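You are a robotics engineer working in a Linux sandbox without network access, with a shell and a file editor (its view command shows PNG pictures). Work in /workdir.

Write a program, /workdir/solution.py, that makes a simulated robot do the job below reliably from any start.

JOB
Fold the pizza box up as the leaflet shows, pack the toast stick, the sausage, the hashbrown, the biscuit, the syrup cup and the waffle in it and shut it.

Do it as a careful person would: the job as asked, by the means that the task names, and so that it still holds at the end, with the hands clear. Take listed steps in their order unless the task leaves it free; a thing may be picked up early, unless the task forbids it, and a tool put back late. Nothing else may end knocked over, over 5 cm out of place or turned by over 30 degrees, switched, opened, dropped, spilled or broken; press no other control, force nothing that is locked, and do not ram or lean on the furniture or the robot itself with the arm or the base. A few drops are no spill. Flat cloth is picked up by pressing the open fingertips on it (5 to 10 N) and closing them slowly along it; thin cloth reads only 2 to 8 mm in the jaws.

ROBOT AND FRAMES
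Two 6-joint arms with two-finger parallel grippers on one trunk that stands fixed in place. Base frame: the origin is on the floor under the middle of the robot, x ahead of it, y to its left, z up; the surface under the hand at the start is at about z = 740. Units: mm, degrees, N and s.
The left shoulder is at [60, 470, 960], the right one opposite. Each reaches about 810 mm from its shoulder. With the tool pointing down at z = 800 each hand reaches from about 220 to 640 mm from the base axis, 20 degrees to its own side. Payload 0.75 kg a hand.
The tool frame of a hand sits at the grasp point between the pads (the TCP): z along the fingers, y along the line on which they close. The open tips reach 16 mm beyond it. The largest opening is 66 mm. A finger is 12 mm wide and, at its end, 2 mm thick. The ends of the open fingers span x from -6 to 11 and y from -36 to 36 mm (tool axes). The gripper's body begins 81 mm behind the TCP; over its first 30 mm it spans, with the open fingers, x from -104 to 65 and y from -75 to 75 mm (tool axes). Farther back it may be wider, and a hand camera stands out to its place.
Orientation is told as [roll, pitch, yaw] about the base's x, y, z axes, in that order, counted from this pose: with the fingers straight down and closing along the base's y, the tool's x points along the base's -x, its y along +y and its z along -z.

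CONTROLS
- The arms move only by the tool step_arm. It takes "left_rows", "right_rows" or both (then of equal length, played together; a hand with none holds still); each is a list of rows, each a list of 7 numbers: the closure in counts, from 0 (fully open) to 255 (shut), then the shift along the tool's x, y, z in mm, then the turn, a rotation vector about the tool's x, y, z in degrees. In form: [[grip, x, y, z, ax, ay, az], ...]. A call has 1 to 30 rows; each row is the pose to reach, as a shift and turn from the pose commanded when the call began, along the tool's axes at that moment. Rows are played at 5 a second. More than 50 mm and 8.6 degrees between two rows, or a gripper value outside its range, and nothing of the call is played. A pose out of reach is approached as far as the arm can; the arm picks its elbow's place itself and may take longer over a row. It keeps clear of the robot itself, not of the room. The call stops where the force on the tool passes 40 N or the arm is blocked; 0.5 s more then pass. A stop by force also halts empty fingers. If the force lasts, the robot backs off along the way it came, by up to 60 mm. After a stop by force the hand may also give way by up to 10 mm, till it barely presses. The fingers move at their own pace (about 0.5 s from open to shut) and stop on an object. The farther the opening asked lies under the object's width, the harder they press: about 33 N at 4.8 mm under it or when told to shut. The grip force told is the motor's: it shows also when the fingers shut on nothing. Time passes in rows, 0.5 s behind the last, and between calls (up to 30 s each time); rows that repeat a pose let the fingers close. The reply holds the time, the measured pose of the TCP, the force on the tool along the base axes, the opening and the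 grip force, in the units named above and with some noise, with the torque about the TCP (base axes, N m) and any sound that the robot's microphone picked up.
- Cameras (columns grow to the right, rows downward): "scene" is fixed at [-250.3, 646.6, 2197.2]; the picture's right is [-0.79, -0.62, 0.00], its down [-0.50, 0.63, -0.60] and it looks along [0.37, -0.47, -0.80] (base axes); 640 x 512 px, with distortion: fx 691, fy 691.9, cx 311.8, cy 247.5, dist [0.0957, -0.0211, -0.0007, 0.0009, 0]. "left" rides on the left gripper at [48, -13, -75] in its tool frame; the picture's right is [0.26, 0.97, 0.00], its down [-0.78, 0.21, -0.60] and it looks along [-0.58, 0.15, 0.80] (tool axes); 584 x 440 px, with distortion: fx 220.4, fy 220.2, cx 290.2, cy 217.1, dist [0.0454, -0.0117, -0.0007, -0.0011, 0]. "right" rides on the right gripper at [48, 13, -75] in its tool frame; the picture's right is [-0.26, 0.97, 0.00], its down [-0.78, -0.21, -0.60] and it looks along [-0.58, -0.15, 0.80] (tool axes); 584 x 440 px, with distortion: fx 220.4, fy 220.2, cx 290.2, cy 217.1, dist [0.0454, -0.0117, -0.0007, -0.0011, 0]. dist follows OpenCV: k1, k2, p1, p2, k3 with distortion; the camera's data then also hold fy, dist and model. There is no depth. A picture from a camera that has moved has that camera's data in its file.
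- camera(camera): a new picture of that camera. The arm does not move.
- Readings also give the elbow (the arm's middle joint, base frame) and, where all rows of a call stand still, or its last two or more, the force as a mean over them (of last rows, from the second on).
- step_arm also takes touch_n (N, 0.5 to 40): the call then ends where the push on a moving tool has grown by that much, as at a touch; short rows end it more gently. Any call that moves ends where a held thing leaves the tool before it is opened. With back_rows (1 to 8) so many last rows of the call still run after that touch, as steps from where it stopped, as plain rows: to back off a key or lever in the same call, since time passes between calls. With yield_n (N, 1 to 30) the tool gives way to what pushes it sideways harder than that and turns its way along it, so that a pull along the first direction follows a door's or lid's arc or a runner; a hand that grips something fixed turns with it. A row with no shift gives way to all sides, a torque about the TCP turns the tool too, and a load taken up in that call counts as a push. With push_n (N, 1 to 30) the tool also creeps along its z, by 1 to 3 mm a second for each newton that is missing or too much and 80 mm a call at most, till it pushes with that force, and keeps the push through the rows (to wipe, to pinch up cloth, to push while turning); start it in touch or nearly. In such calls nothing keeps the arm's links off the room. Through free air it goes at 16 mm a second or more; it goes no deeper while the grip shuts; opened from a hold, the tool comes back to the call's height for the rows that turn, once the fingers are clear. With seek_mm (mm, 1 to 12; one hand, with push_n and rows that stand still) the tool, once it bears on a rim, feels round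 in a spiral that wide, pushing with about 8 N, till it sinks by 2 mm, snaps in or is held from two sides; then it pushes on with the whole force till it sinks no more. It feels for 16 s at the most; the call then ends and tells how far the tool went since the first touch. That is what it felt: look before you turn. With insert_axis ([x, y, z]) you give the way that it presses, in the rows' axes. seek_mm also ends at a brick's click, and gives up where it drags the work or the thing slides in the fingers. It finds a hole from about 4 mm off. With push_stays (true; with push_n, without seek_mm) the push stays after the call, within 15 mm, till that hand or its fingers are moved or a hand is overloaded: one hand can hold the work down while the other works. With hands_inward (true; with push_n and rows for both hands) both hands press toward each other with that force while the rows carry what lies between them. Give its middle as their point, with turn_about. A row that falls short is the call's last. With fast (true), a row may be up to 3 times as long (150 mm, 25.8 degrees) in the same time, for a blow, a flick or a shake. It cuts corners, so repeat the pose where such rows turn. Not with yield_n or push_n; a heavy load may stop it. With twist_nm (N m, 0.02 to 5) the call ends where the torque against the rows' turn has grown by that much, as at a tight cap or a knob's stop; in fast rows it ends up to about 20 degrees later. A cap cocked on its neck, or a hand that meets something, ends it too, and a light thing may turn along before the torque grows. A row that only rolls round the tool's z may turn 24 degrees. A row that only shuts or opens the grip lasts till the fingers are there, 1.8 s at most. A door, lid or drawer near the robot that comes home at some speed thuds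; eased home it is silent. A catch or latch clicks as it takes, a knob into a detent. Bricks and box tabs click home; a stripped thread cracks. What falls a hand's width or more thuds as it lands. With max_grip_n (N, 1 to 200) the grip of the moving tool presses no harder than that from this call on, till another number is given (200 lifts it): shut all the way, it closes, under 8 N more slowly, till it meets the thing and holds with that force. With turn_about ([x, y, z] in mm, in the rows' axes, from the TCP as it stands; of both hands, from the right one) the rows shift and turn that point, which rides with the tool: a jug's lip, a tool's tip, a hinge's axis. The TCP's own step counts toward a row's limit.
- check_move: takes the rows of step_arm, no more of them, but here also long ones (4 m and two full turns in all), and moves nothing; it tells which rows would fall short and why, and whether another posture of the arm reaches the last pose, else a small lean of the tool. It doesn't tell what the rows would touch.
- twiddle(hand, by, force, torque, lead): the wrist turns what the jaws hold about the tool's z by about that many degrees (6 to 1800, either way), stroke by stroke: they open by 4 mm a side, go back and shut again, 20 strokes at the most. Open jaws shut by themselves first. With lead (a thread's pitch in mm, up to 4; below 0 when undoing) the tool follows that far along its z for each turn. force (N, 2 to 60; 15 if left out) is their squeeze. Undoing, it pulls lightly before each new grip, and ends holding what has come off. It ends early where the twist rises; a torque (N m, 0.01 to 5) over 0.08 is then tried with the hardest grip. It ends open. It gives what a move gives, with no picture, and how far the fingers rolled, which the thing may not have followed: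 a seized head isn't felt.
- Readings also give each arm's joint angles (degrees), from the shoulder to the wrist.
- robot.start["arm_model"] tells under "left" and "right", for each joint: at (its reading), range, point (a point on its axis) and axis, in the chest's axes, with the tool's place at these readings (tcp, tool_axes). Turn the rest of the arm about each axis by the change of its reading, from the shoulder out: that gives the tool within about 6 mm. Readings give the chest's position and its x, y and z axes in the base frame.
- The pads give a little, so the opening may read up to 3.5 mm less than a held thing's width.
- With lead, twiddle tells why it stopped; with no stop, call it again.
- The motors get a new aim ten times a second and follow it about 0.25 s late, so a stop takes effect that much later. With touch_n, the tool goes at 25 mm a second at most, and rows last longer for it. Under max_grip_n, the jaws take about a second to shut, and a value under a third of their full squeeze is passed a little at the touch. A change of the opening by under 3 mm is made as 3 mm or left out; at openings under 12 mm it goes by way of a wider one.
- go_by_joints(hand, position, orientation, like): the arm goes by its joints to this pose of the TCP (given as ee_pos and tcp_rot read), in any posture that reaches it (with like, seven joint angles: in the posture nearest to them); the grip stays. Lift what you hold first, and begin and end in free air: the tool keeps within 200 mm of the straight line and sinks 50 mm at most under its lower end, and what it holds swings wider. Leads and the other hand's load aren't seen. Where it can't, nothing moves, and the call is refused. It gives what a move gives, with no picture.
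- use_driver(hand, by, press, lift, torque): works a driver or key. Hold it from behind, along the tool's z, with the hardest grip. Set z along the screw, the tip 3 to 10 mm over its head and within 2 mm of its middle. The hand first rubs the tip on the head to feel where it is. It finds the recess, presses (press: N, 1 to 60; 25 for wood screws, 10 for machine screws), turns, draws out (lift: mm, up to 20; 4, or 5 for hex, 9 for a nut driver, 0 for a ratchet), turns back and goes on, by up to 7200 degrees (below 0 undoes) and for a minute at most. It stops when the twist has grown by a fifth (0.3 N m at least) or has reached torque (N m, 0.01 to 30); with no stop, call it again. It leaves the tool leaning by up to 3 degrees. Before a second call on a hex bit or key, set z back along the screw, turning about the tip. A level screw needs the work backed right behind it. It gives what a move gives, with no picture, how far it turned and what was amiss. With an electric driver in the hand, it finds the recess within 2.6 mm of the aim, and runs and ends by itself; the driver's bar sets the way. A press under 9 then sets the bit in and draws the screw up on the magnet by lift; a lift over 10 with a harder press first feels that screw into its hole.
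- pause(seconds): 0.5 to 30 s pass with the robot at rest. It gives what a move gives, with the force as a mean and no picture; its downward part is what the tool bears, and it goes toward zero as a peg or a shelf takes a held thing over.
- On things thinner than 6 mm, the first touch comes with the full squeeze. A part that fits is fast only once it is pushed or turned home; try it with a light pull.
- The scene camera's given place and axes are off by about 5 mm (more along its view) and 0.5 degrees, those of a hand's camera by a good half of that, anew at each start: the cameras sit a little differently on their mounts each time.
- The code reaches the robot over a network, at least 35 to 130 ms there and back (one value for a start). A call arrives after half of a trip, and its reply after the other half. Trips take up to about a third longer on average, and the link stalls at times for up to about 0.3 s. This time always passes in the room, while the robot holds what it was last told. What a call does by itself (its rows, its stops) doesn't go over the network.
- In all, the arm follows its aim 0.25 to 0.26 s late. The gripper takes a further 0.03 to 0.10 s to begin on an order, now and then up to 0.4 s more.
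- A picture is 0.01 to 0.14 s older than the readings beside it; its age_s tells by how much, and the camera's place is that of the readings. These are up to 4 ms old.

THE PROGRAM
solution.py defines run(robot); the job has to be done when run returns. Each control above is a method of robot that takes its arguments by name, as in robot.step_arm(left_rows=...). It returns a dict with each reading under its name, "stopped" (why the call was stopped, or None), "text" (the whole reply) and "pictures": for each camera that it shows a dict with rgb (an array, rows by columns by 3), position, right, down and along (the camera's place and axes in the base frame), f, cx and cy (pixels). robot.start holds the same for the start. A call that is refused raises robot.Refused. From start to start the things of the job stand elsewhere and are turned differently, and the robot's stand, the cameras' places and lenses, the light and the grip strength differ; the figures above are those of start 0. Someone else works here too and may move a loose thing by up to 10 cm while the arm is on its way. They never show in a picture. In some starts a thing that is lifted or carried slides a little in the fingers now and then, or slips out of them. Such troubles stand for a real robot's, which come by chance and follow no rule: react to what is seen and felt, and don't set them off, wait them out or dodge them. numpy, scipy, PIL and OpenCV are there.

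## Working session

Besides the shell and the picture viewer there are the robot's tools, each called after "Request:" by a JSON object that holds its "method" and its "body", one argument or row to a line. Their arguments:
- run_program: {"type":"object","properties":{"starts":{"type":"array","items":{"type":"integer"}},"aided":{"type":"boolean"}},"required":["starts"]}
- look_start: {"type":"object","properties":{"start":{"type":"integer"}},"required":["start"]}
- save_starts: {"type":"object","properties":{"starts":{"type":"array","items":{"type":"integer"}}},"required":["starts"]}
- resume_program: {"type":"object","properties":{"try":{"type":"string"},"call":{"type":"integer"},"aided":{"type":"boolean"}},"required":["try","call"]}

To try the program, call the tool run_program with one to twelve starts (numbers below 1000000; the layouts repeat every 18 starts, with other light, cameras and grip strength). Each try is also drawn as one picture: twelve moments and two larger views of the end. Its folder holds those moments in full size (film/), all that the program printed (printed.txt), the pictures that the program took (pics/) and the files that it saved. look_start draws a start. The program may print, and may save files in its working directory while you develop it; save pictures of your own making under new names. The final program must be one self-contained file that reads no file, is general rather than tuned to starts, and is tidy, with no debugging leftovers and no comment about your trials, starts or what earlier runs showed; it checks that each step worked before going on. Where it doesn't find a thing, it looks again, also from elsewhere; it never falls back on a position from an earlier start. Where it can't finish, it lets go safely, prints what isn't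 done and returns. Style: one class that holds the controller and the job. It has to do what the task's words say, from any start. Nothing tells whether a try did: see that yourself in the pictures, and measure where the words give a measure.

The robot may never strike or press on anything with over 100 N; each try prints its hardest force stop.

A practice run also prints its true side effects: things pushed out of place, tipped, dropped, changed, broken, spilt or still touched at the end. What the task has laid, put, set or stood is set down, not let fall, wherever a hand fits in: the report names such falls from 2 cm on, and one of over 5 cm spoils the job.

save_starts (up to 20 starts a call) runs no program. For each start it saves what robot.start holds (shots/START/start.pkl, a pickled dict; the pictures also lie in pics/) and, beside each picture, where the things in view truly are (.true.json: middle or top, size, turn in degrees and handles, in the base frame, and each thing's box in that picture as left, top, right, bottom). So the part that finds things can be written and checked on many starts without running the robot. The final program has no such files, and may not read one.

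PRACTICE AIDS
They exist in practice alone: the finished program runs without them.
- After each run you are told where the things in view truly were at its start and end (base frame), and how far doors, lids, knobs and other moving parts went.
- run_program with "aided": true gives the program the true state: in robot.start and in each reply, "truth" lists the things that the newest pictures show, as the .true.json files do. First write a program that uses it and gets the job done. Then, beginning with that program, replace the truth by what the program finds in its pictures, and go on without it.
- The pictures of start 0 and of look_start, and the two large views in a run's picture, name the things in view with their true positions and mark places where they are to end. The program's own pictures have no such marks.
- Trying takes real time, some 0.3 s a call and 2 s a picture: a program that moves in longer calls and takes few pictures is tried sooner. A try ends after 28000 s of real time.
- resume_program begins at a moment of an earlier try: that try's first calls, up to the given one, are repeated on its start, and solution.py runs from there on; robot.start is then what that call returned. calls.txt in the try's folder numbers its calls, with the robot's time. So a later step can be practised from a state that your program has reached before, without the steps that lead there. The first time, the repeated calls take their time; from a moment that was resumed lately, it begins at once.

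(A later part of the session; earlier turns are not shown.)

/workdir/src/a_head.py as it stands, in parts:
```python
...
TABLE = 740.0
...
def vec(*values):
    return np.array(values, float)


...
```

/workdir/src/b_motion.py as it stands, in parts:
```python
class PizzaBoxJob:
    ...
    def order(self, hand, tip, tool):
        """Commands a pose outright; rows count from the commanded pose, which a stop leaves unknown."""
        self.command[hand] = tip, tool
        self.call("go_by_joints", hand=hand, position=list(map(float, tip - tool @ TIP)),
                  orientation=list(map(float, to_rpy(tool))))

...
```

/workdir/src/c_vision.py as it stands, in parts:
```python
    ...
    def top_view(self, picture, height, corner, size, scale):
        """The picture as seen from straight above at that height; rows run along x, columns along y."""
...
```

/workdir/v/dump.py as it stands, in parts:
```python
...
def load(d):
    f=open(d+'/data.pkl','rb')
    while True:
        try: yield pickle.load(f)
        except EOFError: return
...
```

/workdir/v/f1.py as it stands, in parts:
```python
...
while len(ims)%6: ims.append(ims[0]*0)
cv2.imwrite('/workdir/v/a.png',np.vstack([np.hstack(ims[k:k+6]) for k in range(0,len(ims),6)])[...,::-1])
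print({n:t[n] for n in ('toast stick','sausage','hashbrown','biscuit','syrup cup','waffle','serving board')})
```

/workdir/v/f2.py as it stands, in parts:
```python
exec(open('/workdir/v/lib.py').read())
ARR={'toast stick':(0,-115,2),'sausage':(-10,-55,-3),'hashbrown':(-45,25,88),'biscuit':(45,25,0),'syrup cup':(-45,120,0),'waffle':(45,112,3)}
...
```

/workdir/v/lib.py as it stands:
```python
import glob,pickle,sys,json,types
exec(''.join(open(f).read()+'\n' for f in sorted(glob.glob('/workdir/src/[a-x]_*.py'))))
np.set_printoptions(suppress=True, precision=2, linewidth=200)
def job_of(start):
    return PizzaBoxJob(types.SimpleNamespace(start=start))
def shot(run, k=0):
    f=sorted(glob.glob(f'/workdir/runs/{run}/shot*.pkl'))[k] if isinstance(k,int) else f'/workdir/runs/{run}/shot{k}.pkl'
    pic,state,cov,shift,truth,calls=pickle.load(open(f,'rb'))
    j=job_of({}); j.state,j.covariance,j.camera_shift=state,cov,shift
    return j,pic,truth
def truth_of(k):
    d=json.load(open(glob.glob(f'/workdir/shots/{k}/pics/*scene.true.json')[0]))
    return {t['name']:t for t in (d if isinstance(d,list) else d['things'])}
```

Request:
{"method": "run_program", "body": {
  "starts": [100,101,102,103,104,105,106,107,108,110,112,116],
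  "aided": true
}}

```text
start 100: the program ran to its end; ended at 30 s after 20 calls; force stops 0; side effects: none; picture: runs/068_start100/film.png
truly, at the start (base frame, mm): pizza box middle [387.0, -380.0, 741.0], turned 155.0 degrees; toast stick middle [300.0, 149.0, 762.0], turned -103.0 degrees; pizza box inside top [386.0, -381.0, 743.0], turned 155.0 degrees; sausage middle [360.0, 143.0, 762.0], turned -108.0 degrees; hashbrown middle [447.0, 156.0, 760.0], turned -17.0 degrees; biscuit middle [424.0, 69.0, 764.0], turned -105.0 degrees; syrup cup middle [539.0, 131.0, 763.0], turned -105.0 degrees; waffle middle [508.0, 47.0, 760.0], turned -102.0 degrees; pizza box right front ear middle [329.0, -212.0, 741.0], turned to -0.0 degrees (shut 90.0, open 0.0); pizza box inner wall middle [466.0, -210.0, 741.0], turned to 0.0 degrees (shut 90.0, open 0.0); pizza box wall top middle [454.0, -236.0, 741.0], turned to -0.0 degrees (shut 90.0, open 0.0); pizza box front wall middle [441.0, -263.0, 741.0], turned to -0.0 degrees (shut 90.0, open 0.0); serving board middle [411.0, 119.0, 746.0], turned -105.0 degrees; pizza box right side middle [275.0, -327.0, 741.0], turned to 0.0 degrees (shut 90.0, open 0.0); pizza box left front ear middle [552.0, -316.0, 741.0], turned to -0.0 degrees (shut 90.0, open 0.0); pizza box right back ear middle [221.0, -443.0, 741.0], turned to 0.0 degrees (shut 90.0, open 0.0)
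truly, at the end (base frame, mm): pizza box middle [387.0, -380.0, 741.0], turned 155.0 degrees; toast stick middle [300.0, 149.0, 762.0], turned -103.0 degrees; pizza box inside top [386.0, -381.0, 743.0], turned 155.0 degrees; sausage middle [360.0, 143.0, 762.0], turned -108.0 degrees; hashbrown middle [447.0, 156.0, 760.0], turned -17.0 degrees; biscuit middle [424.0, 69.0, 764.0], turned -105.0 degrees; syrup cup middle [539.0, 131.0, 763.0], turned -105.0 degrees; waffle middle [508.0, 47.0, 760.0], turned -102.0 degrees; pizza box lid flap middle [230.0, -715.0, 741.0], turned to 0.0 degrees (shut 90.0, open 0.0); pizza box lid middle [280.0, -607.0, 741.0], turned to 0.0 degrees (shut 90.0, open 0.0); pizza box right lid wing middle [176.0, -563.0, 741.0], turned to 0.0 degrees (shut 90.0, open 0.0); pizza box left lid wing middle [381.0, -658.0, 741.0], turned to 0.0 degrees (shut 90.0, open 0.0); pizza box back wall middle [332.0, -496.0, 741.0], turned to -0.0 degrees (shut 90.0, open 0.0); pizza box right back ear middle [221.0, -443.0, 741.0], turned to 0.0 degrees (shut 90.0, open 0.0); pizza box left back ear middle [444.0, -547.0, 741.0], turned to 0.0 degrees (shut 90.0, open 0.0)
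truly, parts that move: pizza box right front ear turns from 90 (shut) to 0 (open) degrees: -0 at the start, -0 to -0 on the way, -0 at the end; pizza box inner wall turns from 90 (shut) to 0 (open) degrees: 0 at the start, 0 to 0 on the way, 0 at the end; pizza box wall top turns from 90 (shut) to 0 (open) degrees: -0 at the start, -0 to -0 on the way, -0 at the end; pizza box front wall turns from 90 (shut) to 0 (open) degrees: -0 at the start, -0 to -0 on the way, -0 at the end; pizza box right side turns from 90 (shut) to 0 (open) degrees: 0 at the start, 0 to 0 on the way, 0 at the end; pizza box left front ear turns from 90 (shut) to 0 (open) degrees: -0 at the start, -0 to -0 on the way, -0 at the end; pizza box right back ear turns from 90 (shut) to 0 (open) degrees: 0 at the start, 0 to 0 on the way, 0 at the end; pizza box lid flap turns from 90 (shut) to 0 (open) degrees: 0 at the start, 0 to 0 on the way, 0 at the end

start 101: the program ran to its end; ended at 30 s after 20 calls; force stops 0; side effects: none; picture: runs/068_start101/film.png
truly, at the start (base frame, mm): pizza box middle [486.0, -276.0, 741.0], turned 166.0 degrees; toast stick middle [469.0, 256.0, 762.0], turned -176.0 degrees; pizza box inside top [486.0, -278.0, 743.0], turned 166.0 degrees; sausage middle [481.0, 196.0, 762.0], turned 179.0 degrees; hashbrown middle [518.0, 117.0, 760.0], turned -90.0 degrees; biscuit middle [428.0, 114.0, 764.0], turned -178.0 degrees; syrup cup middle [521.0, 22.0, 763.0], turned -178.0 degrees; waffle middle [431.0, 27.0, 760.0], turned -175.0 degrees; pizza box right front ear middle [397.0, -123.0, 741.0], turned to -0.0 degrees (shut 90.0, open 0.0); pizza box right side middle [366.0, -247.0, 741.0], turned to 0.0 degrees (shut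 90.0, open 0.0); pizza box front wall middle [517.0, -152.0, 741.0], turned to -0.0 degrees (shut 90.0, open 0.0); pizza box wall top middle [524.0, -123.0, 741.0], turned to -0.0 degrees (shut 90.0, open 0.0); pizza box inner wall middle [531.0, -95.0, 741.0], turned to 0.0 degrees (shut 90.0, open 0.0); pizza box right back ear middle [336.0, -370.0, 741.0], turned to 0.0 degrees (shut 90.0, open 0.0); serving board middle [472.0, 141.0, 746.0], turned -178.0 degrees; pizza box back wall middle [455.0, -401.0, 741.0], turned to -0.0 degrees (shut 90.0, open 0.0)
truly, at the end (base frame, mm): pizza box middle [486.0, -276.0, 741.0], turned 166.0 degrees; toast stick middle [469.0, 256.0, 762.0], turned -176.0 degrees; pizza box inside top [486.0, -278.0, 743.0], turned 166.0 degrees; sausage middle [481.0, 196.0, 762.0], turned 179.0 degrees; hashbrown middle [518.0, 117.0, 760.0], turned -90.0 degrees; biscuit middle [428.0, 114.0, 764.0], turned -178.0 degrees; syrup cup middle [521.0, 22.0, 763.0], turned -178.0 degrees; waffle middle [431.0, 27.0, 760.0], turned -175.0 degrees; pizza box lid flap middle [396.0, -635.0, 741.0], turned to 0.0 degrees (shut 90.0, open 0.0); pizza box right lid wing middle [315.0, -496.0, 741.0], turned to 0.0 degrees (shut 90.0, open 0.0); pizza box lid middle [425.0, -520.0, 741.0], turned to 0.0 degrees (shut 90.0, open 0.0)
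truly, parts that move: pizza box right front ear turns from 90 (shut) to 0 (open) degrees: -0 at the start, -0 to -0 on the way, -0 at the end; pizza box right side turns from 90 (shut) to 0 (open) degrees: 0 at the start, 0 to 0 on the way, 0 at the end; pizza box front wall turns from 90 (shut) to 0 (open) degrees: -0 at the start, -0 to -0 on the way, -0 at the end; pizza box wall top turns from 90 (shut) to 0 (open) degrees: -0 at the start, -0 to -0 on the way, -0 at the end; pizza box inner wall turns from 90 (shut) to 0 (open) degrees: 0 at the start, 0 to 0 on the way, 0 at the end; pizza box right back ear turns from 90 (shut) to 0 (open) degrees: 0 at the start, 0 to 0 on the way, 0 at the end; pizza box back wall turns from 90 (shut) to 0 (open) degrees: -0 at the start, -0 to -0 on the way, -0 at the end; pizza box lid flap turns from 90 (shut) to 0 (open) degrees: 0 at the start, 0 to 0 on the way, 0 at the end

start 102: the program ran to its end; ended at 29 s after 20 calls; force stops 0; side effects: none; picture: runs/068_start102/film.png
truly, at the start (base frame, mm): pizza box middle [543.0, -251.0, 741.0], turned -175.0 degrees; toast stick middle [453.0, 91.0, 762.0], turned -35.0 degrees; pizza box inside top [543.0, -253.0, 743.0], turned -175.0 degrees; sausage middle [481.0, 145.0, 762.0], turned -40.0 degrees; hashbrown middle [501.0, 230.0, 760.0], turned 51.0 degrees; biscuit middle [573.0, 176.0, 764.0], turned -37.0 degrees; syrup cup middle [558.0, 306.0, 763.0], turned -37.0 degrees; waffle middle [625.0, 246.0, 760.0], turned -34.0 degrees; pizza box right front ear middle [410.0, -134.0, 741.0], turned to -0.0 degrees (shut 90.0, open 0.0); pizza box right side middle [420.0, -261.0, 741.0], turned to 0.0 degrees (shut 90.0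, open 0.0); pizza box front wall middle [533.0, -123.0, 741.0], turned to -0.0 degrees (shut 90.0, open 0.0); pizza box wall top middle [531.0, -93.0, 741.0], turned to -0.0 degrees (shut 90.0, open 0.0); pizza box inner wall middle [528.0, -64.0, 741.0], turned to -0.0 degrees (shut 90.0, open 0.0); serving board middle [522.0, 183.0, 746.0], turned -37.0 degrees; pizza box right back ear middle [431.0, -388.0, 741.0], turned to 0.0 degrees (shut 90.0, open 0.0)
truly, at the end (base frame, mm): pizza box middle [543.0, -251.0, 741.0], turned -175.0 degrees; toast stick middle [453.0, 91.0, 762.0], turned -35.0 degrees; pizza box inside top [543.0, -253.0, 743.0], turned -175.0 degrees; sausage middle [481.0, 145.0, 762.0], turned -40.0 degrees; hashbrown middle [501.0, 230.0, 760.0], turned 51.0 degrees; biscuit middle [573.0, 176.0, 764.0], turned -37.0 degrees; syrup cup middle [558.0, 306.0, 763.0], turned -37.0 degrees; waffle middle [625.0, 246.0, 760.0], turned -34.0 degrees
truly, parts that move: pizza box right front ear turns from 90 (shut) to 0 (open) degrees: -0 at the start, -0 to -0 on the way, -0 at the end; pizza box right side turns from 90 (shut) to 0 (open) degrees: 0 at the start, 0 to 0 on the way, 0 at the end; pizza box front wall turns from 90 (shut) to 0 (open) degrees: -0 at the start, -0 to -0 on the way, -0 at the end; pizza box wall top turns from 90 (shut) to 0 (open) degrees: -0 at the start, -0 to -0 on the way, -0 at the end; pizza box inner wall turns from 90 (shut) to 0 (open) degrees: -0 at the start, -0 to -0 on the way, -0 at the end; pizza box right back ear turns from 90 (shut) to 0 (open) degrees: 0 at the start, 0 to 0 on the way, 0 at the end; pizza box left front ear turns from 90 (shut) to 0 (open) degrees: -0 at the start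, -0 to -0 on the way, -0 at the end; pizza box left side turns from 90 (shut) to 0 (open) degrees: 0 at the start, 0 to 0 on the way, 0 at the end

start 103: the program ran to its end; ended at 27 s after 18 calls; force stops 0; side effects: none; picture: runs/068_start103/film.png
truly, at the start (base frame, mm): pizza box middle [503.0, -320.0, 741.0], turned 155.0 degrees; toast stick middle [546.0, 15.0, 762.0], turned 19.0 degrees; pizza box inside top [503.0, -321.0, 743.0], turned 155.0 degrees; sausage middle [519.0, 69.0, 762.0], turned 14.0 degrees; hashbrown middle [461.0, 135.0, 760.0], turned 105.0 degrees; biscuit middle [547.0, 162.0, 764.0], turned 17.0 degrees; syrup cup middle [433.0, 226.0, 763.0], turned 17.0 degrees; waffle middle [521.0, 245.0, 760.0], turned 20.0 degrees; serving board middle [512.0, 125.0, 746.0], turned 17.0 degrees; pizza box right front ear middle [446.0, -152.0, 741.0], turned to -0.0 degrees (shut 90.0, open 0.0); pizza box right side middle [392.0, -268.0, 741.0], turned to 0.0 degrees (shut 90.0, open 0.0); pizza box right back ear middle [338.0, -383.0, 741.0], turned to 0.0 degrees (shut 90.0, open 0.0)
truly, at the end (base frame, mm): pizza box middle [503.0, -320.0, 741.0], turned 155.0 degrees; toast stick middle [546.0, 15.0, 762.0], turned 19.0 degrees; pizza box inside top [503.0, -321.0, 743.0], turned 155.0 degrees; sausage middle [519.0, 69.0, 762.0], turned 14.0 degrees; hashbrown middle [461.0, 135.0, 760.0], turned 105.0 degrees; biscuit middle [547.0, 162.0, 764.0], turned 17.0 degrees; syrup cup middle [433.0, 226.0, 763.0], turned 17.0 degrees; waffle middle [521.0, 245.0, 760.0], turned 20.0 degrees; pizza box lid flap middle [347.0, -655.0, 741.0], turned to 0.0 degrees (shut 90.0, open 0.0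); pizza box right lid wing middle [293.0, -503.0, 741.0], turned to 0.0 degrees (shut 90.0, open 0.0); pizza box lid middle [397.0, -548.0, 741.0], turned to 0.0 degrees (shut 90.0, open 0.0)
truly, parts that move: pizza box right front ear turns from 90 (shut) to 0 (open) degrees: -0 at the start, -0 to -0 on the way, -0 at the end; pizza box right side turns from 90 (shut) to 0 (open) degrees: 0 at the start, 0 to 0 on the way, 0 at the end; pizza box right back ear turns from 90 (shut) to 0 (open) degrees: 0 at the start, 0 to 0 on the way, 0 at the end; pizza box front wall turns from 90 (shut) to 0 (open) degrees: -0 at the start, -0 to -0 on the way, -0 at the end; pizza box lid flap turns from 90 (shut) to 0 (open) degrees: 0 at the start, 0 to 0 on the way, 0 at the end; pizza box right lid wing turns from 90 (shut) to 0 (open) degrees: 0 at the start, 0 to 0 on the way, 0 at the end; pizza box lid turns from 90 (shut) to 0 (open) degrees: 0 at the start, 0 to 0 on the way, 0 at the end; pizza box inner wall turns from 90 (shut) to 0 (open) degrees: 0 at the start, 0 to 0 on the way, 0 at the end

start 104: the program ran to its end; ended at 31 s after 20 calls; force stops 0; side effects: none; picture: runs/068_start104/film.png
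truly, at the start (base frame, mm): pizza box middle [505.0, -281.0, 741.0], turned 157.0 degrees; toast stick middle [430.0, 53.0, 762.0], turned -37.0 degrees; pizza box inside top [504.0, -282.0, 743.0], turned 157.0 degrees; sausage middle [461.0, 106.0, 762.0], turned -42.0 degrees; hashbrown middle [484.0, 190.0, 760.0], turned 49.0 degrees; biscuit middle [554.0, 133.0, 764.0], turned -39.0 degrees; syrup cup middle [544.0, 264.0, 763.0], turned -39.0 degrees; waffle middle [609.0, 201.0, 760.0], turned -36.0 degrees; pizza box right front ear middle [442.0, -115.0, 741.0], turned to -0.0 degrees (shut 90.0, open 0.0); pizza box right side middle [392.0, -232.0, 741.0], turned to 0.0 degrees (shut 90.0, open 0.0); pizza box right back ear middle [342.0, -350.0, 741.0], turned to 0.0 degrees (shut 90.0, open 0.0); pizza box front wall middle [555.0, -163.0, 741.0], turned to -0.0 degrees (shut 90.0, open 0.0); pizza box wall top middle [567.0, -135.0, 741.0], turned to -0.0 degrees (shut 90.0, open 0.0); pizza box inner wall middle [579.0, -108.0, 741.0], turned to 0.0 degrees (shut 90.0, open 0.0); pizza box back wall middle [455.0, -399.0, 741.0], turned to -0.0 degrees (shut 90.0, open 0.0); serving board middle [503.0, 142.0, 746.0], turned -39.0 degrees
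truly, at the end (base frame, mm): pizza box middle [505.0, -281.0, 741.0], turned 157.0 degrees; toast stick middle [430.0, 53.0, 762.0], turned -37.0 degrees; pizza box inside top [504.0, -282.0, 743.0], turned 157.0 degrees; sausage middle [461.0, 106.0, 762.0], turned -42.0 degrees; hashbrown middle [484.0, 190.0, 760.0], turned 49.0 degrees; biscuit middle [554.0, 133.0, 764.0], turned -39.0 degrees; syrup cup middle [544.0, 264.0, 763.0], turned -39.0 degrees; waffle middle [609.0, 201.0, 760.0], turned -36.0 degrees; pizza box lid flap middle [360.0, -621.0, 741.0], turned to 0.0 degrees (shut 90.0, open 0.0); pizza box right lid wing middle [301.0, -471.0, 741.0], turned to 0.0 degrees (shut 90.0, open 0.0); pizza box lid middle [407.0, -512.0, 741.0], turned to 0.0 degrees (shut 90.0, open 0.0)
truly, parts that move: pizza box right front ear turns from 90 (shut) to 0 (open) degrees: -0 at the start, -0 to -0 on the way, -0 at the end; pizza box right side turns from 90 (shut) to 0 (open) degrees: 0 at the start, 0 to 0 on the way, 0 at the end; pizza box right back ear turns from 90 (shut) to 0 (open) degrees: 0 at the start, 0 to 0 on the way, 0 at the end; pizza box front wall turns from 90 (shut) to 0 (open) degrees: -0 at the start, -0 to -0 on the way, -0 at the end; pizza box wall top turns from 90 (shut) to 0 (open) degrees: -0 at the start, -0 to -0 on the way, -0 at the end; pizza box inner wall turns from 90 (shut) to 0 (open) degrees: 0 at the start, 0 to 0 on the way, 0 at the end; pizza box back wall turns from 90 (shut) to 0 (open) degrees: -0 at the start, -0 to -0 on the way, -0 at the end; pizza box lid flap turns from 90 (shut) to 0 (open) degrees: 0 at the start, 0 to 0 on the way, 0 at the end

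start 105: the program ran to its end; ended at 31 s after 18 calls; force stops 0; side effects: none; picture: runs/068_start105/film.png
truly, at the start (base frame, mm): pizza box middle [427.0, -373.0, 741.0], turned 152.0 degrees; toast stick middle [511.0, -33.0, 762.0], turned 67.0 degrees; pizza box inside top [426.0, -375.0, 743.0], turned 152.0 degrees; sausage middle [452.0, -17.0, 762.0], turned 62.0 degrees; hashbrown middle [365.0, -16.0, 760.0], turned 153.0 degrees; biscuit middle [402.0, 66.0, 764.0], turned 65.0 degrees; syrup cup middle [278.0, 24.0, 763.0], turned 65.0 degrees; waffle middle [323.0, 102.0, 760.0], turned 68.0 degrees; serving board middle [406.0, 15.0, 746.0], turned 65.0 degrees; pizza box left side middle [536.0, -431.0, 741.0], turned to 0.0 degrees (shut 90.0, open 0.0); pizza box back wall middle [367.0, -487.0, 741.0], turned to -0.0 degrees (shut 90.0, open 0.0); pizza box front wall middle [487.0, -260.0, 741.0], turned to -0.0 degrees (shut 90.0, open 0.0); pizza box right side middle [318.0, -316.0, 741.0], turned to 0.0 degrees (shut 90.0, open 0.0); pizza box wall top middle [501.0, -234.0, 741.0], turned to -0.0 degrees (shut 90.0, open 0.0); pizza box left back ear middle [476.0, -544.0, 741.0], turned to 0.0 degrees (shut 90.0, open 0.0); pizza box left front ear middle [596.0, -319.0, 741.0], turned to -0.0 degrees (shut 90.0, open 0.0)
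truly, at the end (base frame, mm): pizza box middle [427.0, -373.0, 741.0], turned 152.0 degrees; toast stick middle [511.0, -33.0, 762.0], turned 67.0 degrees; pizza box inside top [426.0, -375.0, 743.0], turned 152.0 degrees; sausage middle [452.0, -17.0, 762.0], turned 62.0 degrees; hashbrown middle [365.0, -16.0, 760.0], turned 153.0 degrees; biscuit middle [402.0, 66.0, 764.0], turned 65.0 degrees; syrup cup middle [278.0, 24.0, 763.0], turned 65.0 degrees; waffle middle [323.0, 102.0, 760.0], turned 68.0 degrees; pizza box lid flap middle [253.0, -700.0, 741.0], turned to 0.0 degrees (shut 90.0, open 0.0); pizza box right lid wing middle [208.0, -545.0, 741.0], turned to 0.0 degrees (shut 90.0, open 0.0); pizza box lid middle [309.0, -595.0, 741.0], turned to 0.0 degrees (shut 90.0, open 0.0); pizza box left lid wing middle [407.0, -651.0, 741.0], turned to 0.0 degrees (shut 90.0, open 0.0); pizza box back wall middle [367.0, -487.0, 741.0], turned to -0.0 degrees (shut 90.0, open 0.0); pizza box right back ear middle [259.0, -428.0, 741.0], turned to 0.0 degrees (shut 90.0, open 0.0)
truly, parts that move: pizza box left side turns from 90 (shut) to 0 (open) degrees: 0 at the start, 0 to 0 on the way, 0 at the end; pizza box back wall turns from 90 (shut) to 0 (open) degrees: -0 at the start, -0 to -0 on the way, -0 at the end; pizza box front wall turns from 90 (shut) to 0 (open) degrees: -0 at the start, -0 to -0 on the way, -0 at the end; pizza box right side turns from 90 (shut) to 0 (open) degrees: 0 at the start, 0 to 0 on the way, 0 at the end; pizza box wall top turns from 90 (shut) to 0 (open) degrees: -0 at the start, -0 to -0 on the way, -0 at the end; pizza box left back ear turns from 90 (shut) to 0 (open) degrees: 0 at the start, 0 to 0 on the way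, 0 at the end; pizza box left front ear turns from 90 (shut) to 0 (open) degrees: -0 at the start, -0 to -0 on the way, -0 at the end; pizza box lid flap turns from 90 (shut) to 0 (open) degrees: 0 at the start, 0 to 0 on the way, 0 at the end

start 106: the program ran to its end; ended at 30 s after 20 calls; force stops 0; side effects: none; picture: runs/068_start106/film.png
truly, at the start (base frame, mm): pizza box middle [391.0, -163.0, 741.0], turned 146.0 degrees; toast stick middle [452.0, 113.0, 762.0], turned 26.0 degrees; pizza box inside top [390.0, -164.0, 743.0], turned 146.0 degrees; sausage middle [419.0, 164.0, 762.0], turned 21.0 degrees; hashbrown middle [355.0, 223.0, 760.0], turned 112.0 degrees; biscuit middle [437.0, 259.0, 764.0], turned 24.0 degrees; syrup cup middle [317.0, 310.0, 763.0], turned 24.0 degrees; waffle middle [402.0, 339.0, 760.0], turned 27.0 degrees; pizza box right side middle [289.0, -94.0, 741.0], turned to 0.0 degrees (shut 90.0, open 0.0); pizza box right front ear middle [361.0, 12.0, 741.0], turned to -0.0 degrees (shut 90.0, open 0.0); serving board middle [406.0, 218.0, 746.0], turned 24.0 degrees; pizza box front wall middle [463.0, -57.0, 741.0], turned to -0.0 degrees (shut 90.0, open 0.0); pizza box wall top middle [480.0, -32.0, 741.0], turned to -0.0 degrees (shut 90.0, open 0.0); pizza box inner wall middle [496.0, -7.0, 741.0], turned to 0.0 degrees (shut 90.0, open 0.0); pizza box right back ear middle [218.0, -200.0, 741.0], turned to 0.0 degrees (shut 90.0, open 0.0); pizza box back wall middle [319.0, -269.0, 741.0], turned to -0.0 degrees (shut 90.0, open 0.0)
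truly, at the end (base frame, mm): pizza box middle [391.0, -163.0, 741.0], turned 146.0 degrees; toast stick middle [452.0, 113.0, 762.0], turned 26.0 degrees; pizza box inside top [390.0, -164.0, 743.0], turned 146.0 degrees; sausage middle [419.0, 164.0, 762.0], turned 21.0 degrees; hashbrown middle [355.0, 223.0, 760.0], turned 112.0 degrees; biscuit middle [437.0, 259.0, 764.0], turned 24.0 degrees; syrup cup middle [317.0, 310.0, 763.0], turned 24.0 degrees; waffle middle [402.0, 339.0, 760.0], turned 27.0 degrees; serving board middle [406.0, 218.0, 746.0], turned 24.0 degrees; pizza box lid flap middle [184.0, -469.0, 741.0], turned to 0.0 degrees (shut 90.0, open 0.0); pizza box left lid wing middle [342.0, -437.0, 741.0], turned to 0.0 degrees (shut 90.0, open 0.0)
truly, parts that move: pizza box right side turns from 90 (shut) to 0 (open) degrees: 0 at the start, 0 to 0 on the way, 0 at the end; pizza box right front ear turns from 90 (shut) to 0 (open) degrees: -0 at the start, -0 to -0 on the way, -0 at the end; pizza box front wall turns from 90 (shut) to 0 (open) degrees: -0 at the start, -0 to -0 on the way, -0 at the end; pizza box wall top turns from 90 (shut) to 0 (open) degrees: -0 at the start, -0 to -0 on the way, -0 at the end; pizza box inner wall turns from 90 (shut) to 0 (open) degrees: 0 at the start, 0 to 0 on the way, 0 at the end; pizza box right back ear turns from 90 (shut) to 0 (open) degrees: 0 at the start, 0 to 0 on the way, 0 at the end; pizza box back wall turns from 90 (shut) to 0 (open) degrees: -0 at the start, -0 to -0 on the way, -0 at the end; pizza box lid flap turns from 90 (shut) to 0 (open) degrees: 0 at the start, 0 to 0 on the way, 0 at the end

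start 107: the program ran to its end; ended at 32 s after 20 calls; force stops 0; side effects: none; picture: runs/068_start107/film.png
truly, at the start (base frame, mm): pizza box middle [490.0, -241.0, 741.0], turned 168.0 degrees; toast stick middle [400.0, 214.0, 762.0], turned -76.0 degrees; pizza box inside top [490.0, -243.0, 743.0], turned 168.0 degrees; sausage middle [457.0, 236.0, 762.0], turned -81.0 degrees; hashbrown middle [528.0, 287.0, 760.0], turned 10.0 degrees; biscuit middle [547.0, 199.0, 764.0], turned -78.0 degrees; syrup cup middle [621.0, 307.0, 763.0], turned -78.0 degrees; waffle middle [632.0, 217.0, 760.0], turned -75.0 degrees; pizza box right front ear middle [396.0, -91.0, 741.0], turned to -0.0 degrees (shut 90.0, open 0.0); pizza box right side middle [370.0, -216.0, 741.0], turned to 0.0 degrees (shut 90.0, open 0.0); pizza box front wall middle [517.0, -116.0, 741.0], turned to -0.0 degrees (shut 90.0, open 0.0); pizza box wall top middle [523.0, -86.0, 741.0], turned to -0.0 degrees (shut 90.0, open 0.0); pizza box inner wall middle [529.0, -58.0, 741.0], turned to 0.0 degrees (shut 90.0, open 0.0); serving board middle [513.0, 238.0, 746.0], turned -78.0 degrees; pizza box right back ear middle [344.0, -341.0, 741.0], turned to 0.0 degrees (shut 90.0, open 0.0); pizza box back wall middle [464.0, -367.0, 741.0], turned to -0.0 degrees (shut 90.0, open 0.0)
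truly, at the end (base frame, mm): pizza box middle [490.0, -241.0, 741.0], turned 168.0 degrees; toast stick middle [400.0, 214.0, 762.0], turned -76.0 degrees; pizza box inside top [490.0, -243.0, 743.0], turned 168.0 degrees; sausage middle [457.0, 236.0, 762.0], turned -81.0 degrees; hashbrown middle [528.0, 287.0, 760.0], turned 10.0 degrees; biscuit middle [547.0, 199.0, 764.0], turned -78.0 degrees; syrup cup middle [621.0, 307.0, 763.0], turned -78.0 degrees; waffle middle [632.0, 217.0, 760.0], turned -75.0 degrees; pizza box lid flap middle [414.0, -603.0, 741.0], turned to 0.0 degrees (shut 90.0, open 0.0); serving board middle [513.0, 238.0, 746.0], turned -78.0 degrees; pizza box right lid wing middle [327.0, -467.0, 741.0], turned to 0.0 degrees (shut 90.0, open 0.0)
truly, parts that move: pizza box right front ear turns from 90 (shut) to 0 (open) degrees: -0 at the start, -0 to -0 on the way, -0 at the end; pizza box right side turns from 90 (shut) to 0 (open) degrees: 0 at the start, 0 to 0 on the way, 0 at the end; pizza box front wall turns from 90 (shut) to 0 (open) degrees: -0 at the start, -0 to -0 on the way, -0 at the end; pizza box wall top turns from 90 (shut) to 0 (open) degrees: -0 at the start, -0 to -0 on the way, -0 at the end; pizza box inner wall turns from 90 (shut) to 0 (open) degrees: 0 at the start, 0 to 0 on the way, 0 at the end; pizza box right back ear turns from 90 (shut) to 0 (open) degrees: 0 at the start, 0 to 0 on the way, 0 at the end; pizza box back wall turns from 90 (shut) to 0 (open) degrees: -0 at the start, -0 to -0 on the way, -0 at the end; pizza box lid flap turns from 90 (shut) to 0 (open) degrees: 0 at the start, 0 to 0 on the way, 0 at the end

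start 108: the program ran to its end; ended at 6 s after 4 calls; force stops 0; side effects: none; picture: runs/068_start108/film.png
truly, at the start (base frame, mm): pizza box middle [385.0, -298.0, 741.0], turned 172.0 degrees; toast stick middle [312.0, 92.0, 762.0], turned -100.0 degrees; pizza box inside top [384.0, -300.0, 743.0], turned 172.0 degrees; sausage middle [373.0, 90.0, 762.0], turned -105.0 degrees; hashbrown middle [458.0, 108.0, 760.0], turned -14.0 degrees; biscuit middle [440.0, 20.0, 764.0], turned -102.0 degrees; syrup cup middle [552.0, 89.0, 763.0], turned -102.0 degrees; waffle middle [526.0, 3.0, 760.0], turned -99.0 degrees; pizza box front wall middle [403.0, -171.0, 741.0], turned to -0.0 degrees (shut 90.0, open 0.0); pizza box wall top middle [408.0, -142.0, 741.0], turned to -0.0 degrees (shut 90.0, open 0.0); pizza box inner wall middle [412.0, -113.0, 741.0], turned to 0.0 degrees (shut 90.0, open 0.0); pizza box right front ear middle [282.0, -154.0, 741.0], turned to -0.0 degrees (shut 90.0, open 0.0); pizza box right side middle [263.0, -280.0, 741.0], turned to 0.0 degrees (shut 90.0, open 0.0); pizza box left front ear middle [525.0, -190.0, 741.0], turned to -0.0 degrees (shut 90.0, open 0.0); pizza box left side middle [506.0, -316.0, 741.0], turned to 0.0 degrees (shut 90.0, open 0.0); pizza box back wall middle [366.0, -425.0, 741.0], turned to -0.0 degrees (shut 90.0, open 0.0)
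truly, at the end (base frame, mm): pizza box middle [385.0, -298.0, 741.0], turned 172.0 degrees; toast stick middle [312.0, 92.0, 762.0], turned -100.0 degrees; pizza box inside top [384.0, -300.0, 743.0], turned 172.0 degrees; sausage middle [373.0, 90.0, 762.0], turned -105.0 degrees; hashbrown middle [458.0, 108.0, 760.0], turned -14.0 degrees; biscuit middle [440.0, 20.0, 764.0], turned -102.0 degrees; syrup cup middle [552.0, 89.0, 763.0], turned -102.0 degrees; waffle middle [526.0, 3.0, 760.0], turned -99.0 degrees; pizza box lid flap middle [330.0, -664.0, 741.0], turned to 0.0 degrees (shut 90.0, open 0.0); pizza box right lid wing middle [235.0, -534.0, 741.0], turned to 0.0 degrees (shut 90.0, open 0.0); pizza box lid middle [348.0, -547.0, 741.0], turned to 0.0 degrees (shut 90.0, open 0.0)
truly, parts that move: pizza box front wall turns from 90 (shut) to 0 (open) degrees: -0 at the start, -0 to -0 on the way, -0 at the end; pizza box wall top turns from 90 (shut) to 0 (open) degrees: -0 at the start, -0 to -0 on the way, -0 at the end; pizza box inner wall turns from 90 (shut) to 0 (open) degrees: 0 at the start, 0 to 0 on the way, 0 at the end; pizza box right front ear turns from 90 (shut) to 0 (open) degrees: -0 at the start, -0 to -0 on the way, -0 at the end; pizza box right side turns from 90 (shut) to 0 (open) degrees: 0 at the start, 0 to 0 on the way, 0 at the end; pizza box left front ear turns from 90 (shut) to 0 (open) degrees: -0 at the start, -0 to -0 on the way, -0 at the end; pizza box left side turns from 90 (shut) to 0 (open) degrees: 0 at the start, 0 to 0 on the way, 0 at the end; pizza box back wall turns from 90 (shut) to 0 (open) degrees: -0 at the start, -0 to -0 on the way, -0 at the end
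", line 1618, in experiment
    b = j.truth["serving board"]
        ~~~~~~~^^^^^^^^^^^^^^^^^
KeyError: 'serving board'

start 110: the program ran to its end; ended at 31 s after 18 calls; force stops 0; side effects: none; picture: runs/068_start110/film.png
truly, at the start (base frame, mm): pizza box middle [432.0, -237.0, 741.0], turned 166.0 degrees; toast stick middle [558.0, 60.0, 762.0], turned 71.0 degrees; pizza box inside top [432.0, -238.0, 743.0], turned 166.0 degrees; sausage middle [499.0, 72.0, 762.0], turned 66.0 degrees; hashbrown middle [412.0, 68.0, 760.0], turned 157.0 degrees; biscuit middle [444.0, 152.0, 764.0], turned 69.0 degrees; syrup cup middle [323.0, 102.0, 763.0], turned 69.0 degrees; waffle middle [362.0, 183.0, 760.0], turned 72.0 degrees; pizza box right front ear middle [343.0, -83.0, 741.0], turned to -0.0 degrees (shut 90.0, open 0.0); pizza box right side middle [313.0, -207.0, 741.0], turned to 0.0 degrees (shut 90.0, open 0.0); pizza box front wall middle [463.0, -112.0, 741.0], turned to -0.0 degrees (shut 90.0, open 0.0); pizza box wall top middle [470.0, -83.0, 741.0], turned to -0.0 degrees (shut 90.0, open 0.0); pizza box inner wall middle [477.0, -55.0, 741.0], turned to 0.0 degrees (shut 90.0, open 0.0); serving board middle [451.0, 101.0, 746.0], turned 69.0 degrees; pizza box right back ear middle [282.0, -331.0, 741.0], turned to 0.0 degrees (shut 90.0, open 0.0); pizza box left front ear middle [582.0, -142.0, 741.0], turned to -0.0 degrees (shut 90.0, open 0.0)
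truly, at the end (base frame, mm): pizza box middle [432.0, -237.0, 741.0], turned 166.0 degrees; toast stick middle [558.0, 60.0, 762.0], turned 71.0 degrees; pizza box inside top [432.0, -238.0, 743.0], turned 166.0 degrees; sausage middle [499.0, 72.0, 762.0], turned 66.0 degrees; hashbrown middle [412.0, 68.0, 760.0], turned 157.0 degrees; biscuit middle [444.0, 152.0, 764.0], turned 69.0 degrees; syrup cup middle [323.0, 102.0, 763.0], turned 69.0 degrees; waffle middle [362.0, 183.0, 760.0], turned 72.0 degrees; pizza box lid flap middle [343.0, -596.0, 741.0], turned to 0.0 degrees (shut 90.0, open 0.0); pizza box right lid wing middle [261.0, -457.0, 741.0], turned to 0.0 degrees (shut 90.0, open 0.0); pizza box lid middle [372.0, -481.0, 741.0], turned to 0.0 degrees (shut 90.0, open 0.0)
truly, parts that move: pizza box right front ear turns from 90 (shut) to 0 (open) degrees: -0 at the start, -0 to -0 on the way, -0 at the end; pizza box right side turns from 90 (shut) to 0 (open) degrees: 0 at the start, 0 to 0 on the way, 0 at the end; pizza box front wall turns from 90 (shut) to 0 (open) degrees: -0 at the start, -0 to -0 on the way, -0 at the end; pizza box wall top turns from 90 (shut) to 0 (open) degrees: -0 at the start, -0 to -0 on the way, -0 at the end; pizza box inner wall turns from 90 (shut) to 0 (open) degrees: 0 at the start, 0 to 0 on the way, 0 at the end; pizza box right back ear turns from 90 (shut) to 0 (open) degrees: 0 at the start, 0 to 0 on the way, 0 at the end; pizza box left front ear turns from 90 (shut) to 0 (open) degrees: -0 at the start, -0 to -0 on the way, -0 at the end; pizza box lid flap turns from 90 (shut) to 0 (open) degrees: 0 at the start, 0 to 0 on the way, 0 at the end

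start 112: the program ran to its end; ended at 29 s after 20 calls; force stops 0; side effects: none; picture: runs/068_start112/film.png
truly, at the start (base frame, mm): pizza box middle [517.0, -284.0, 741.0], turned 162.0 degrees; toast stick middle [510.0, 279.0, 762.0], turned 172.0 degrees; pizza box inside top [516.0, -286.0, 743.0], turned 162.0 degrees; sausage middle [510.0, 219.0, 762.0], turned 167.0 degrees; hashbrown middle [531.0, 134.0, 760.0], turned -102.0 degrees; biscuit middle [442.0, 149.0, 764.0], turned 170.0 degrees; syrup cup middle [515.0, 40.0, 763.0], turned 170.0 degrees; waffle middle [428.0, 63.0, 760.0], turned 173.0 degrees; pizza box right front ear middle [440.0, -125.0, 742.0], turned to -0.0 degrees (shut 90.0, open 0.0); pizza box right side middle [400.0, -246.0, 741.0], turned to -0.0 degrees (shut 90.0, open 0.0); serving board middle [491.0, 166.0, 746.0], turned 170.0 degrees; pizza box front wall middle [557.0, -163.0, 741.0], turned to -0.0 degrees (shut 90.0, open 0.0); pizza box wall top middle [566.0, -134.0, 741.0], turned to 0.0 degrees (shut 90.0, open 0.0); pizza box inner wall middle [575.0, -106.0, 741.0], turned to 0.0 degrees (shut 90.0, open 0.0); pizza box right back ear middle [360.0, -367.0, 741.0], turned to 0.0 degrees (shut 90.0, open 0.0); pizza box back wall middle [476.0, -406.0, 742.0], turned to 0.0 degrees (shut 90.0, open 0.0)
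truly, at the end (base frame, mm): pizza box middle [517.0, -284.0, 741.0], turned 162.0 degrees; toast stick middle [510.0, 279.0, 762.0], turned 172.0 degrees; pizza box inside top [516.0, -286.0, 743.0], turned 162.0 degrees; sausage middle [510.0, 219.0, 762.0], turned 167.0 degrees; hashbrown middle [531.0, 134.0, 760.0], turned -102.0 degrees; biscuit middle [442.0, 149.0, 764.0], turned 170.0 degrees; syrup cup middle [515.0, 40.0, 763.0], turned 170.0 degrees; waffle middle [428.0, 63.0, 760.0], turned 173.0 degrees; pizza box lid flap middle [401.0, -636.0, 742.0], turned to 0.0 degrees (shut 90.0, open 0.0); pizza box right lid wing middle [329.0, -491.0, 742.0], turned to 0.0 degrees (shut 90.0, open 0.0)
truly, parts that move: pizza box right front ear turns from 90 (shut) to 0 (open) degrees: -0 at the start, -0 to -0 on the way, -0 at the end; pizza box right side turns from 90 (shut) to 0 (open) degrees: -0 at the start, -0 to -0 on the way, -0 at the end; pizza box front wall turns from 90 (shut) to 0 (open) degrees: -0 at the start, -0 to -0 on the way, -0 at the end; pizza box wall top turns from 90 (shut) to 0 (open) degrees: 0 at the start, 0 to 0 on the way, 0 at the end; pizza box inner wall turns from 90 (shut) to 0 (open) degrees: 0 at the start, 0 to 0 on the way, 0 at the end; pizza box right back ear turns from 90 (shut) to 0 (open) degrees: 0 at the start, 0 to 0 on the way, 0 at the end; pizza box back wall turns from 90 (shut) to 0 (open) degrees: 0 at the start, 0 to 0 on the way, 0 at the end; pizza box lid flap turns from 90 (shut) to 0 (open) degrees: 0 at the start, 0 to 0 on the way, 0 at the end

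start 116: the program ran to its end; ended at 30 s after 20 calls; force stops 0; side effects: none; picture: runs/068_start116/film.png
truly, at the start (base frame, mm): pizza box middle [347.0, -325.0, 741.0], turned -166.0 degrees; toast stick middle [320.0, -27.0, 762.0], turned -24.0 degrees; pizza box inside top [347.0, -327.0, 743.0], turned -166.0 degrees; sausage middle [338.0, 32.0, 762.0], turned -29.0 degrees; hashbrown middle [342.0, 119.0, 760.0], turned 62.0 degrees; biscuit middle [423.0, 79.0, 764.0], turned -26.0 degrees; syrup cup middle [384.0, 204.0, 763.0], turned -26.0 degrees; waffle middle [461.0, 157.0, 760.0], turned -23.0 degrees; serving board middle [371.0, 76.0, 746.0], turned -26.0 degrees; pizza box inner wall middle [302.0, -143.0, 741.0], turned to 0.0 degrees (shut 90.0, open 0.0); pizza box wall top middle [309.0, -172.0, 741.0], turned to -0.0 degrees (shut 90.0, open 0.0); pizza box front wall middle [316.0, -201.0, 741.0], turned to -0.0 degrees (shut 90.0, open 0.0); pizza box right front ear middle [197.0, -231.0, 741.0], turned to -0.0 degrees (shut 90.0, open 0.0); pizza box left front ear middle [436.0, -172.0, 741.0], turned to -0.0 degrees (shut 90.0, open 0.0); pizza box right side middle [227.0, -355.0, 741.0], turned to 0.0 degrees (shut 90.0, open 0.0); pizza box left side middle [466.0, -296.0, 741.0], turned to 0.0 degrees (shut 90.0, open 0.0)
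truly, at the end (base frame, mm): pizza box middle [347.0, -325.0, 741.0], turned -166.0 degrees; toast stick middle [320.0, -27.0, 762.0], turned -24.0 degrees; pizza box inside top [347.0, -327.0, 743.0], turned -166.0 degrees; sausage middle [338.0, 32.0, 762.0], turned -29.0 degrees; hashbrown middle [342.0, 119.0, 760.0], turned 62.0 degrees; biscuit middle [423.0, 79.0, 764.0], turned -26.0 degrees; syrup cup middle [384.0, 204.0, 763.0], turned -26.0 degrees; waffle middle [461.0, 157.0, 760.0], turned -23.0 degrees; pizza box right lid wing middle [299.0, -600.0, 741.0], turned to 0.0 degrees (shut 90.0, open 0.0); pizza box right back ear middle [258.0, -479.0, 741.0], turned to 0.0 degrees (shut 90.0, open 0.0); pizza box lid flap middle [436.0, -684.0, 741.0], turned to 0.0 degrees (shut 90.0, open 0.0); pizza box lid middle [407.0, -569.0, 741.0], turned to 0.0 degrees (shut 90.0, open 0.0)
truly, parts that move: pizza box inner wall turns from 90 (shut) to 0 (open) degrees: 0 at the start, 0 to 0 on the way, 0 at the end; pizza box wall top turns from 90 (shut) to 0 (open) degrees: -0 at the start, -0 to -0 on the way, -0 at the end; pizza box front wall turns from 90 (shut) to 0 (open) degrees: -0 at the start, -0 to -0 on the way, -0 at the end; pizza box right front ear turns from 90 (shut) to 0 (open) degrees: -0 at the start, -0 to -0 on the way, -0 at the end; pizza box left front ear turns from 90 (shut) to 0 (open) degrees: -0 at the start, -0 to -0 on the way, -0 at the end; pizza box right side turns from 90 (shut) to 0 (open) degrees: 0 at the start, 0 to 0 on the way, 0 at the end; pizza box left side turns from 90 (shut) to 0 (open) degrees: 0 at the start, 0 to 0 on the way, 0 at the end; pizza box right lid wing turns from 90 (shut) to 0 (open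) degrees: 0 at the start, 0 to 0 on the way, 0 at the end
```

```bash
cd /workdir; cat > v/g1.py <<'E'
exec(open('/workdir/v/lib.py').read())
ims=[]
for d in sorted(glob.glob('/workdir/runs/068_*')):
    f=sorted(glob.glob(d+'/shot*.pkl'))[0]
    p,state,cov,shift,t,calls=pickle.load(open(f,'rb')); j=job_of({})
    c=vec(*t['serving board']['centre'][:2]) if 'serving board' in t else vec(420,70)
    v=j.top_view(p,TABLE+28,c-200,(400,400),1.4)[::-1,::-1].copy(); cv2.putText(v,d[-3:],(5,20),0,0.7,(0,255,0),2)
    ims.append(v); print(d[-3:],np.round(p['position']))
cv2.imwrite('/workdir/v/a.png',np.vstack([np.hstack(ims[k:k+4]) for k in range(0,12,4)])[...,::-1])
ims=[]
for r,ks in (('100',(1,2,3)),('103',(1,4,5)),('107',(1,6,7))):
    fs=sorted(glob.glob(f'/workdir/runs/068_start{r}/shot*.pkl'))
    ims.append(np.hstack([pickle.load(open(fs[k],'rb'))[0]['rgb'][:440,:584] for k in ks]))
cv2.imwrite('/workdir/v/b.png',np.vstack(ims)[...,::-1])
E
python3 v/g1.py; grep -h skip runs/068*/log.txt
```

```text
100 [ 100. -236. 1843.]
101 [ 266. -170. 1871.]
102 [  22. -379. 2154.]
103 [ 299.   17. 1874.]
104 [ 158. -147. 2015.]
105 [ 187. -530. 1801.]
106 [ 197. -298. 1825.]
107 [ 280. -301. 1859.]
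108 [ -62. -549. 2107.]
110 [  93. -282. 1828.]
112 [ 119. -176. 1852.]
116 [ 162. -120. 1876.]
[6 9s] skip left [546.0, 15.0, 762.0] inf
[6 9s] skip left [511.0, -33.0, 762.0] inf
[6 9s] skip left [558.0, 60.0, 762.0] inf
```

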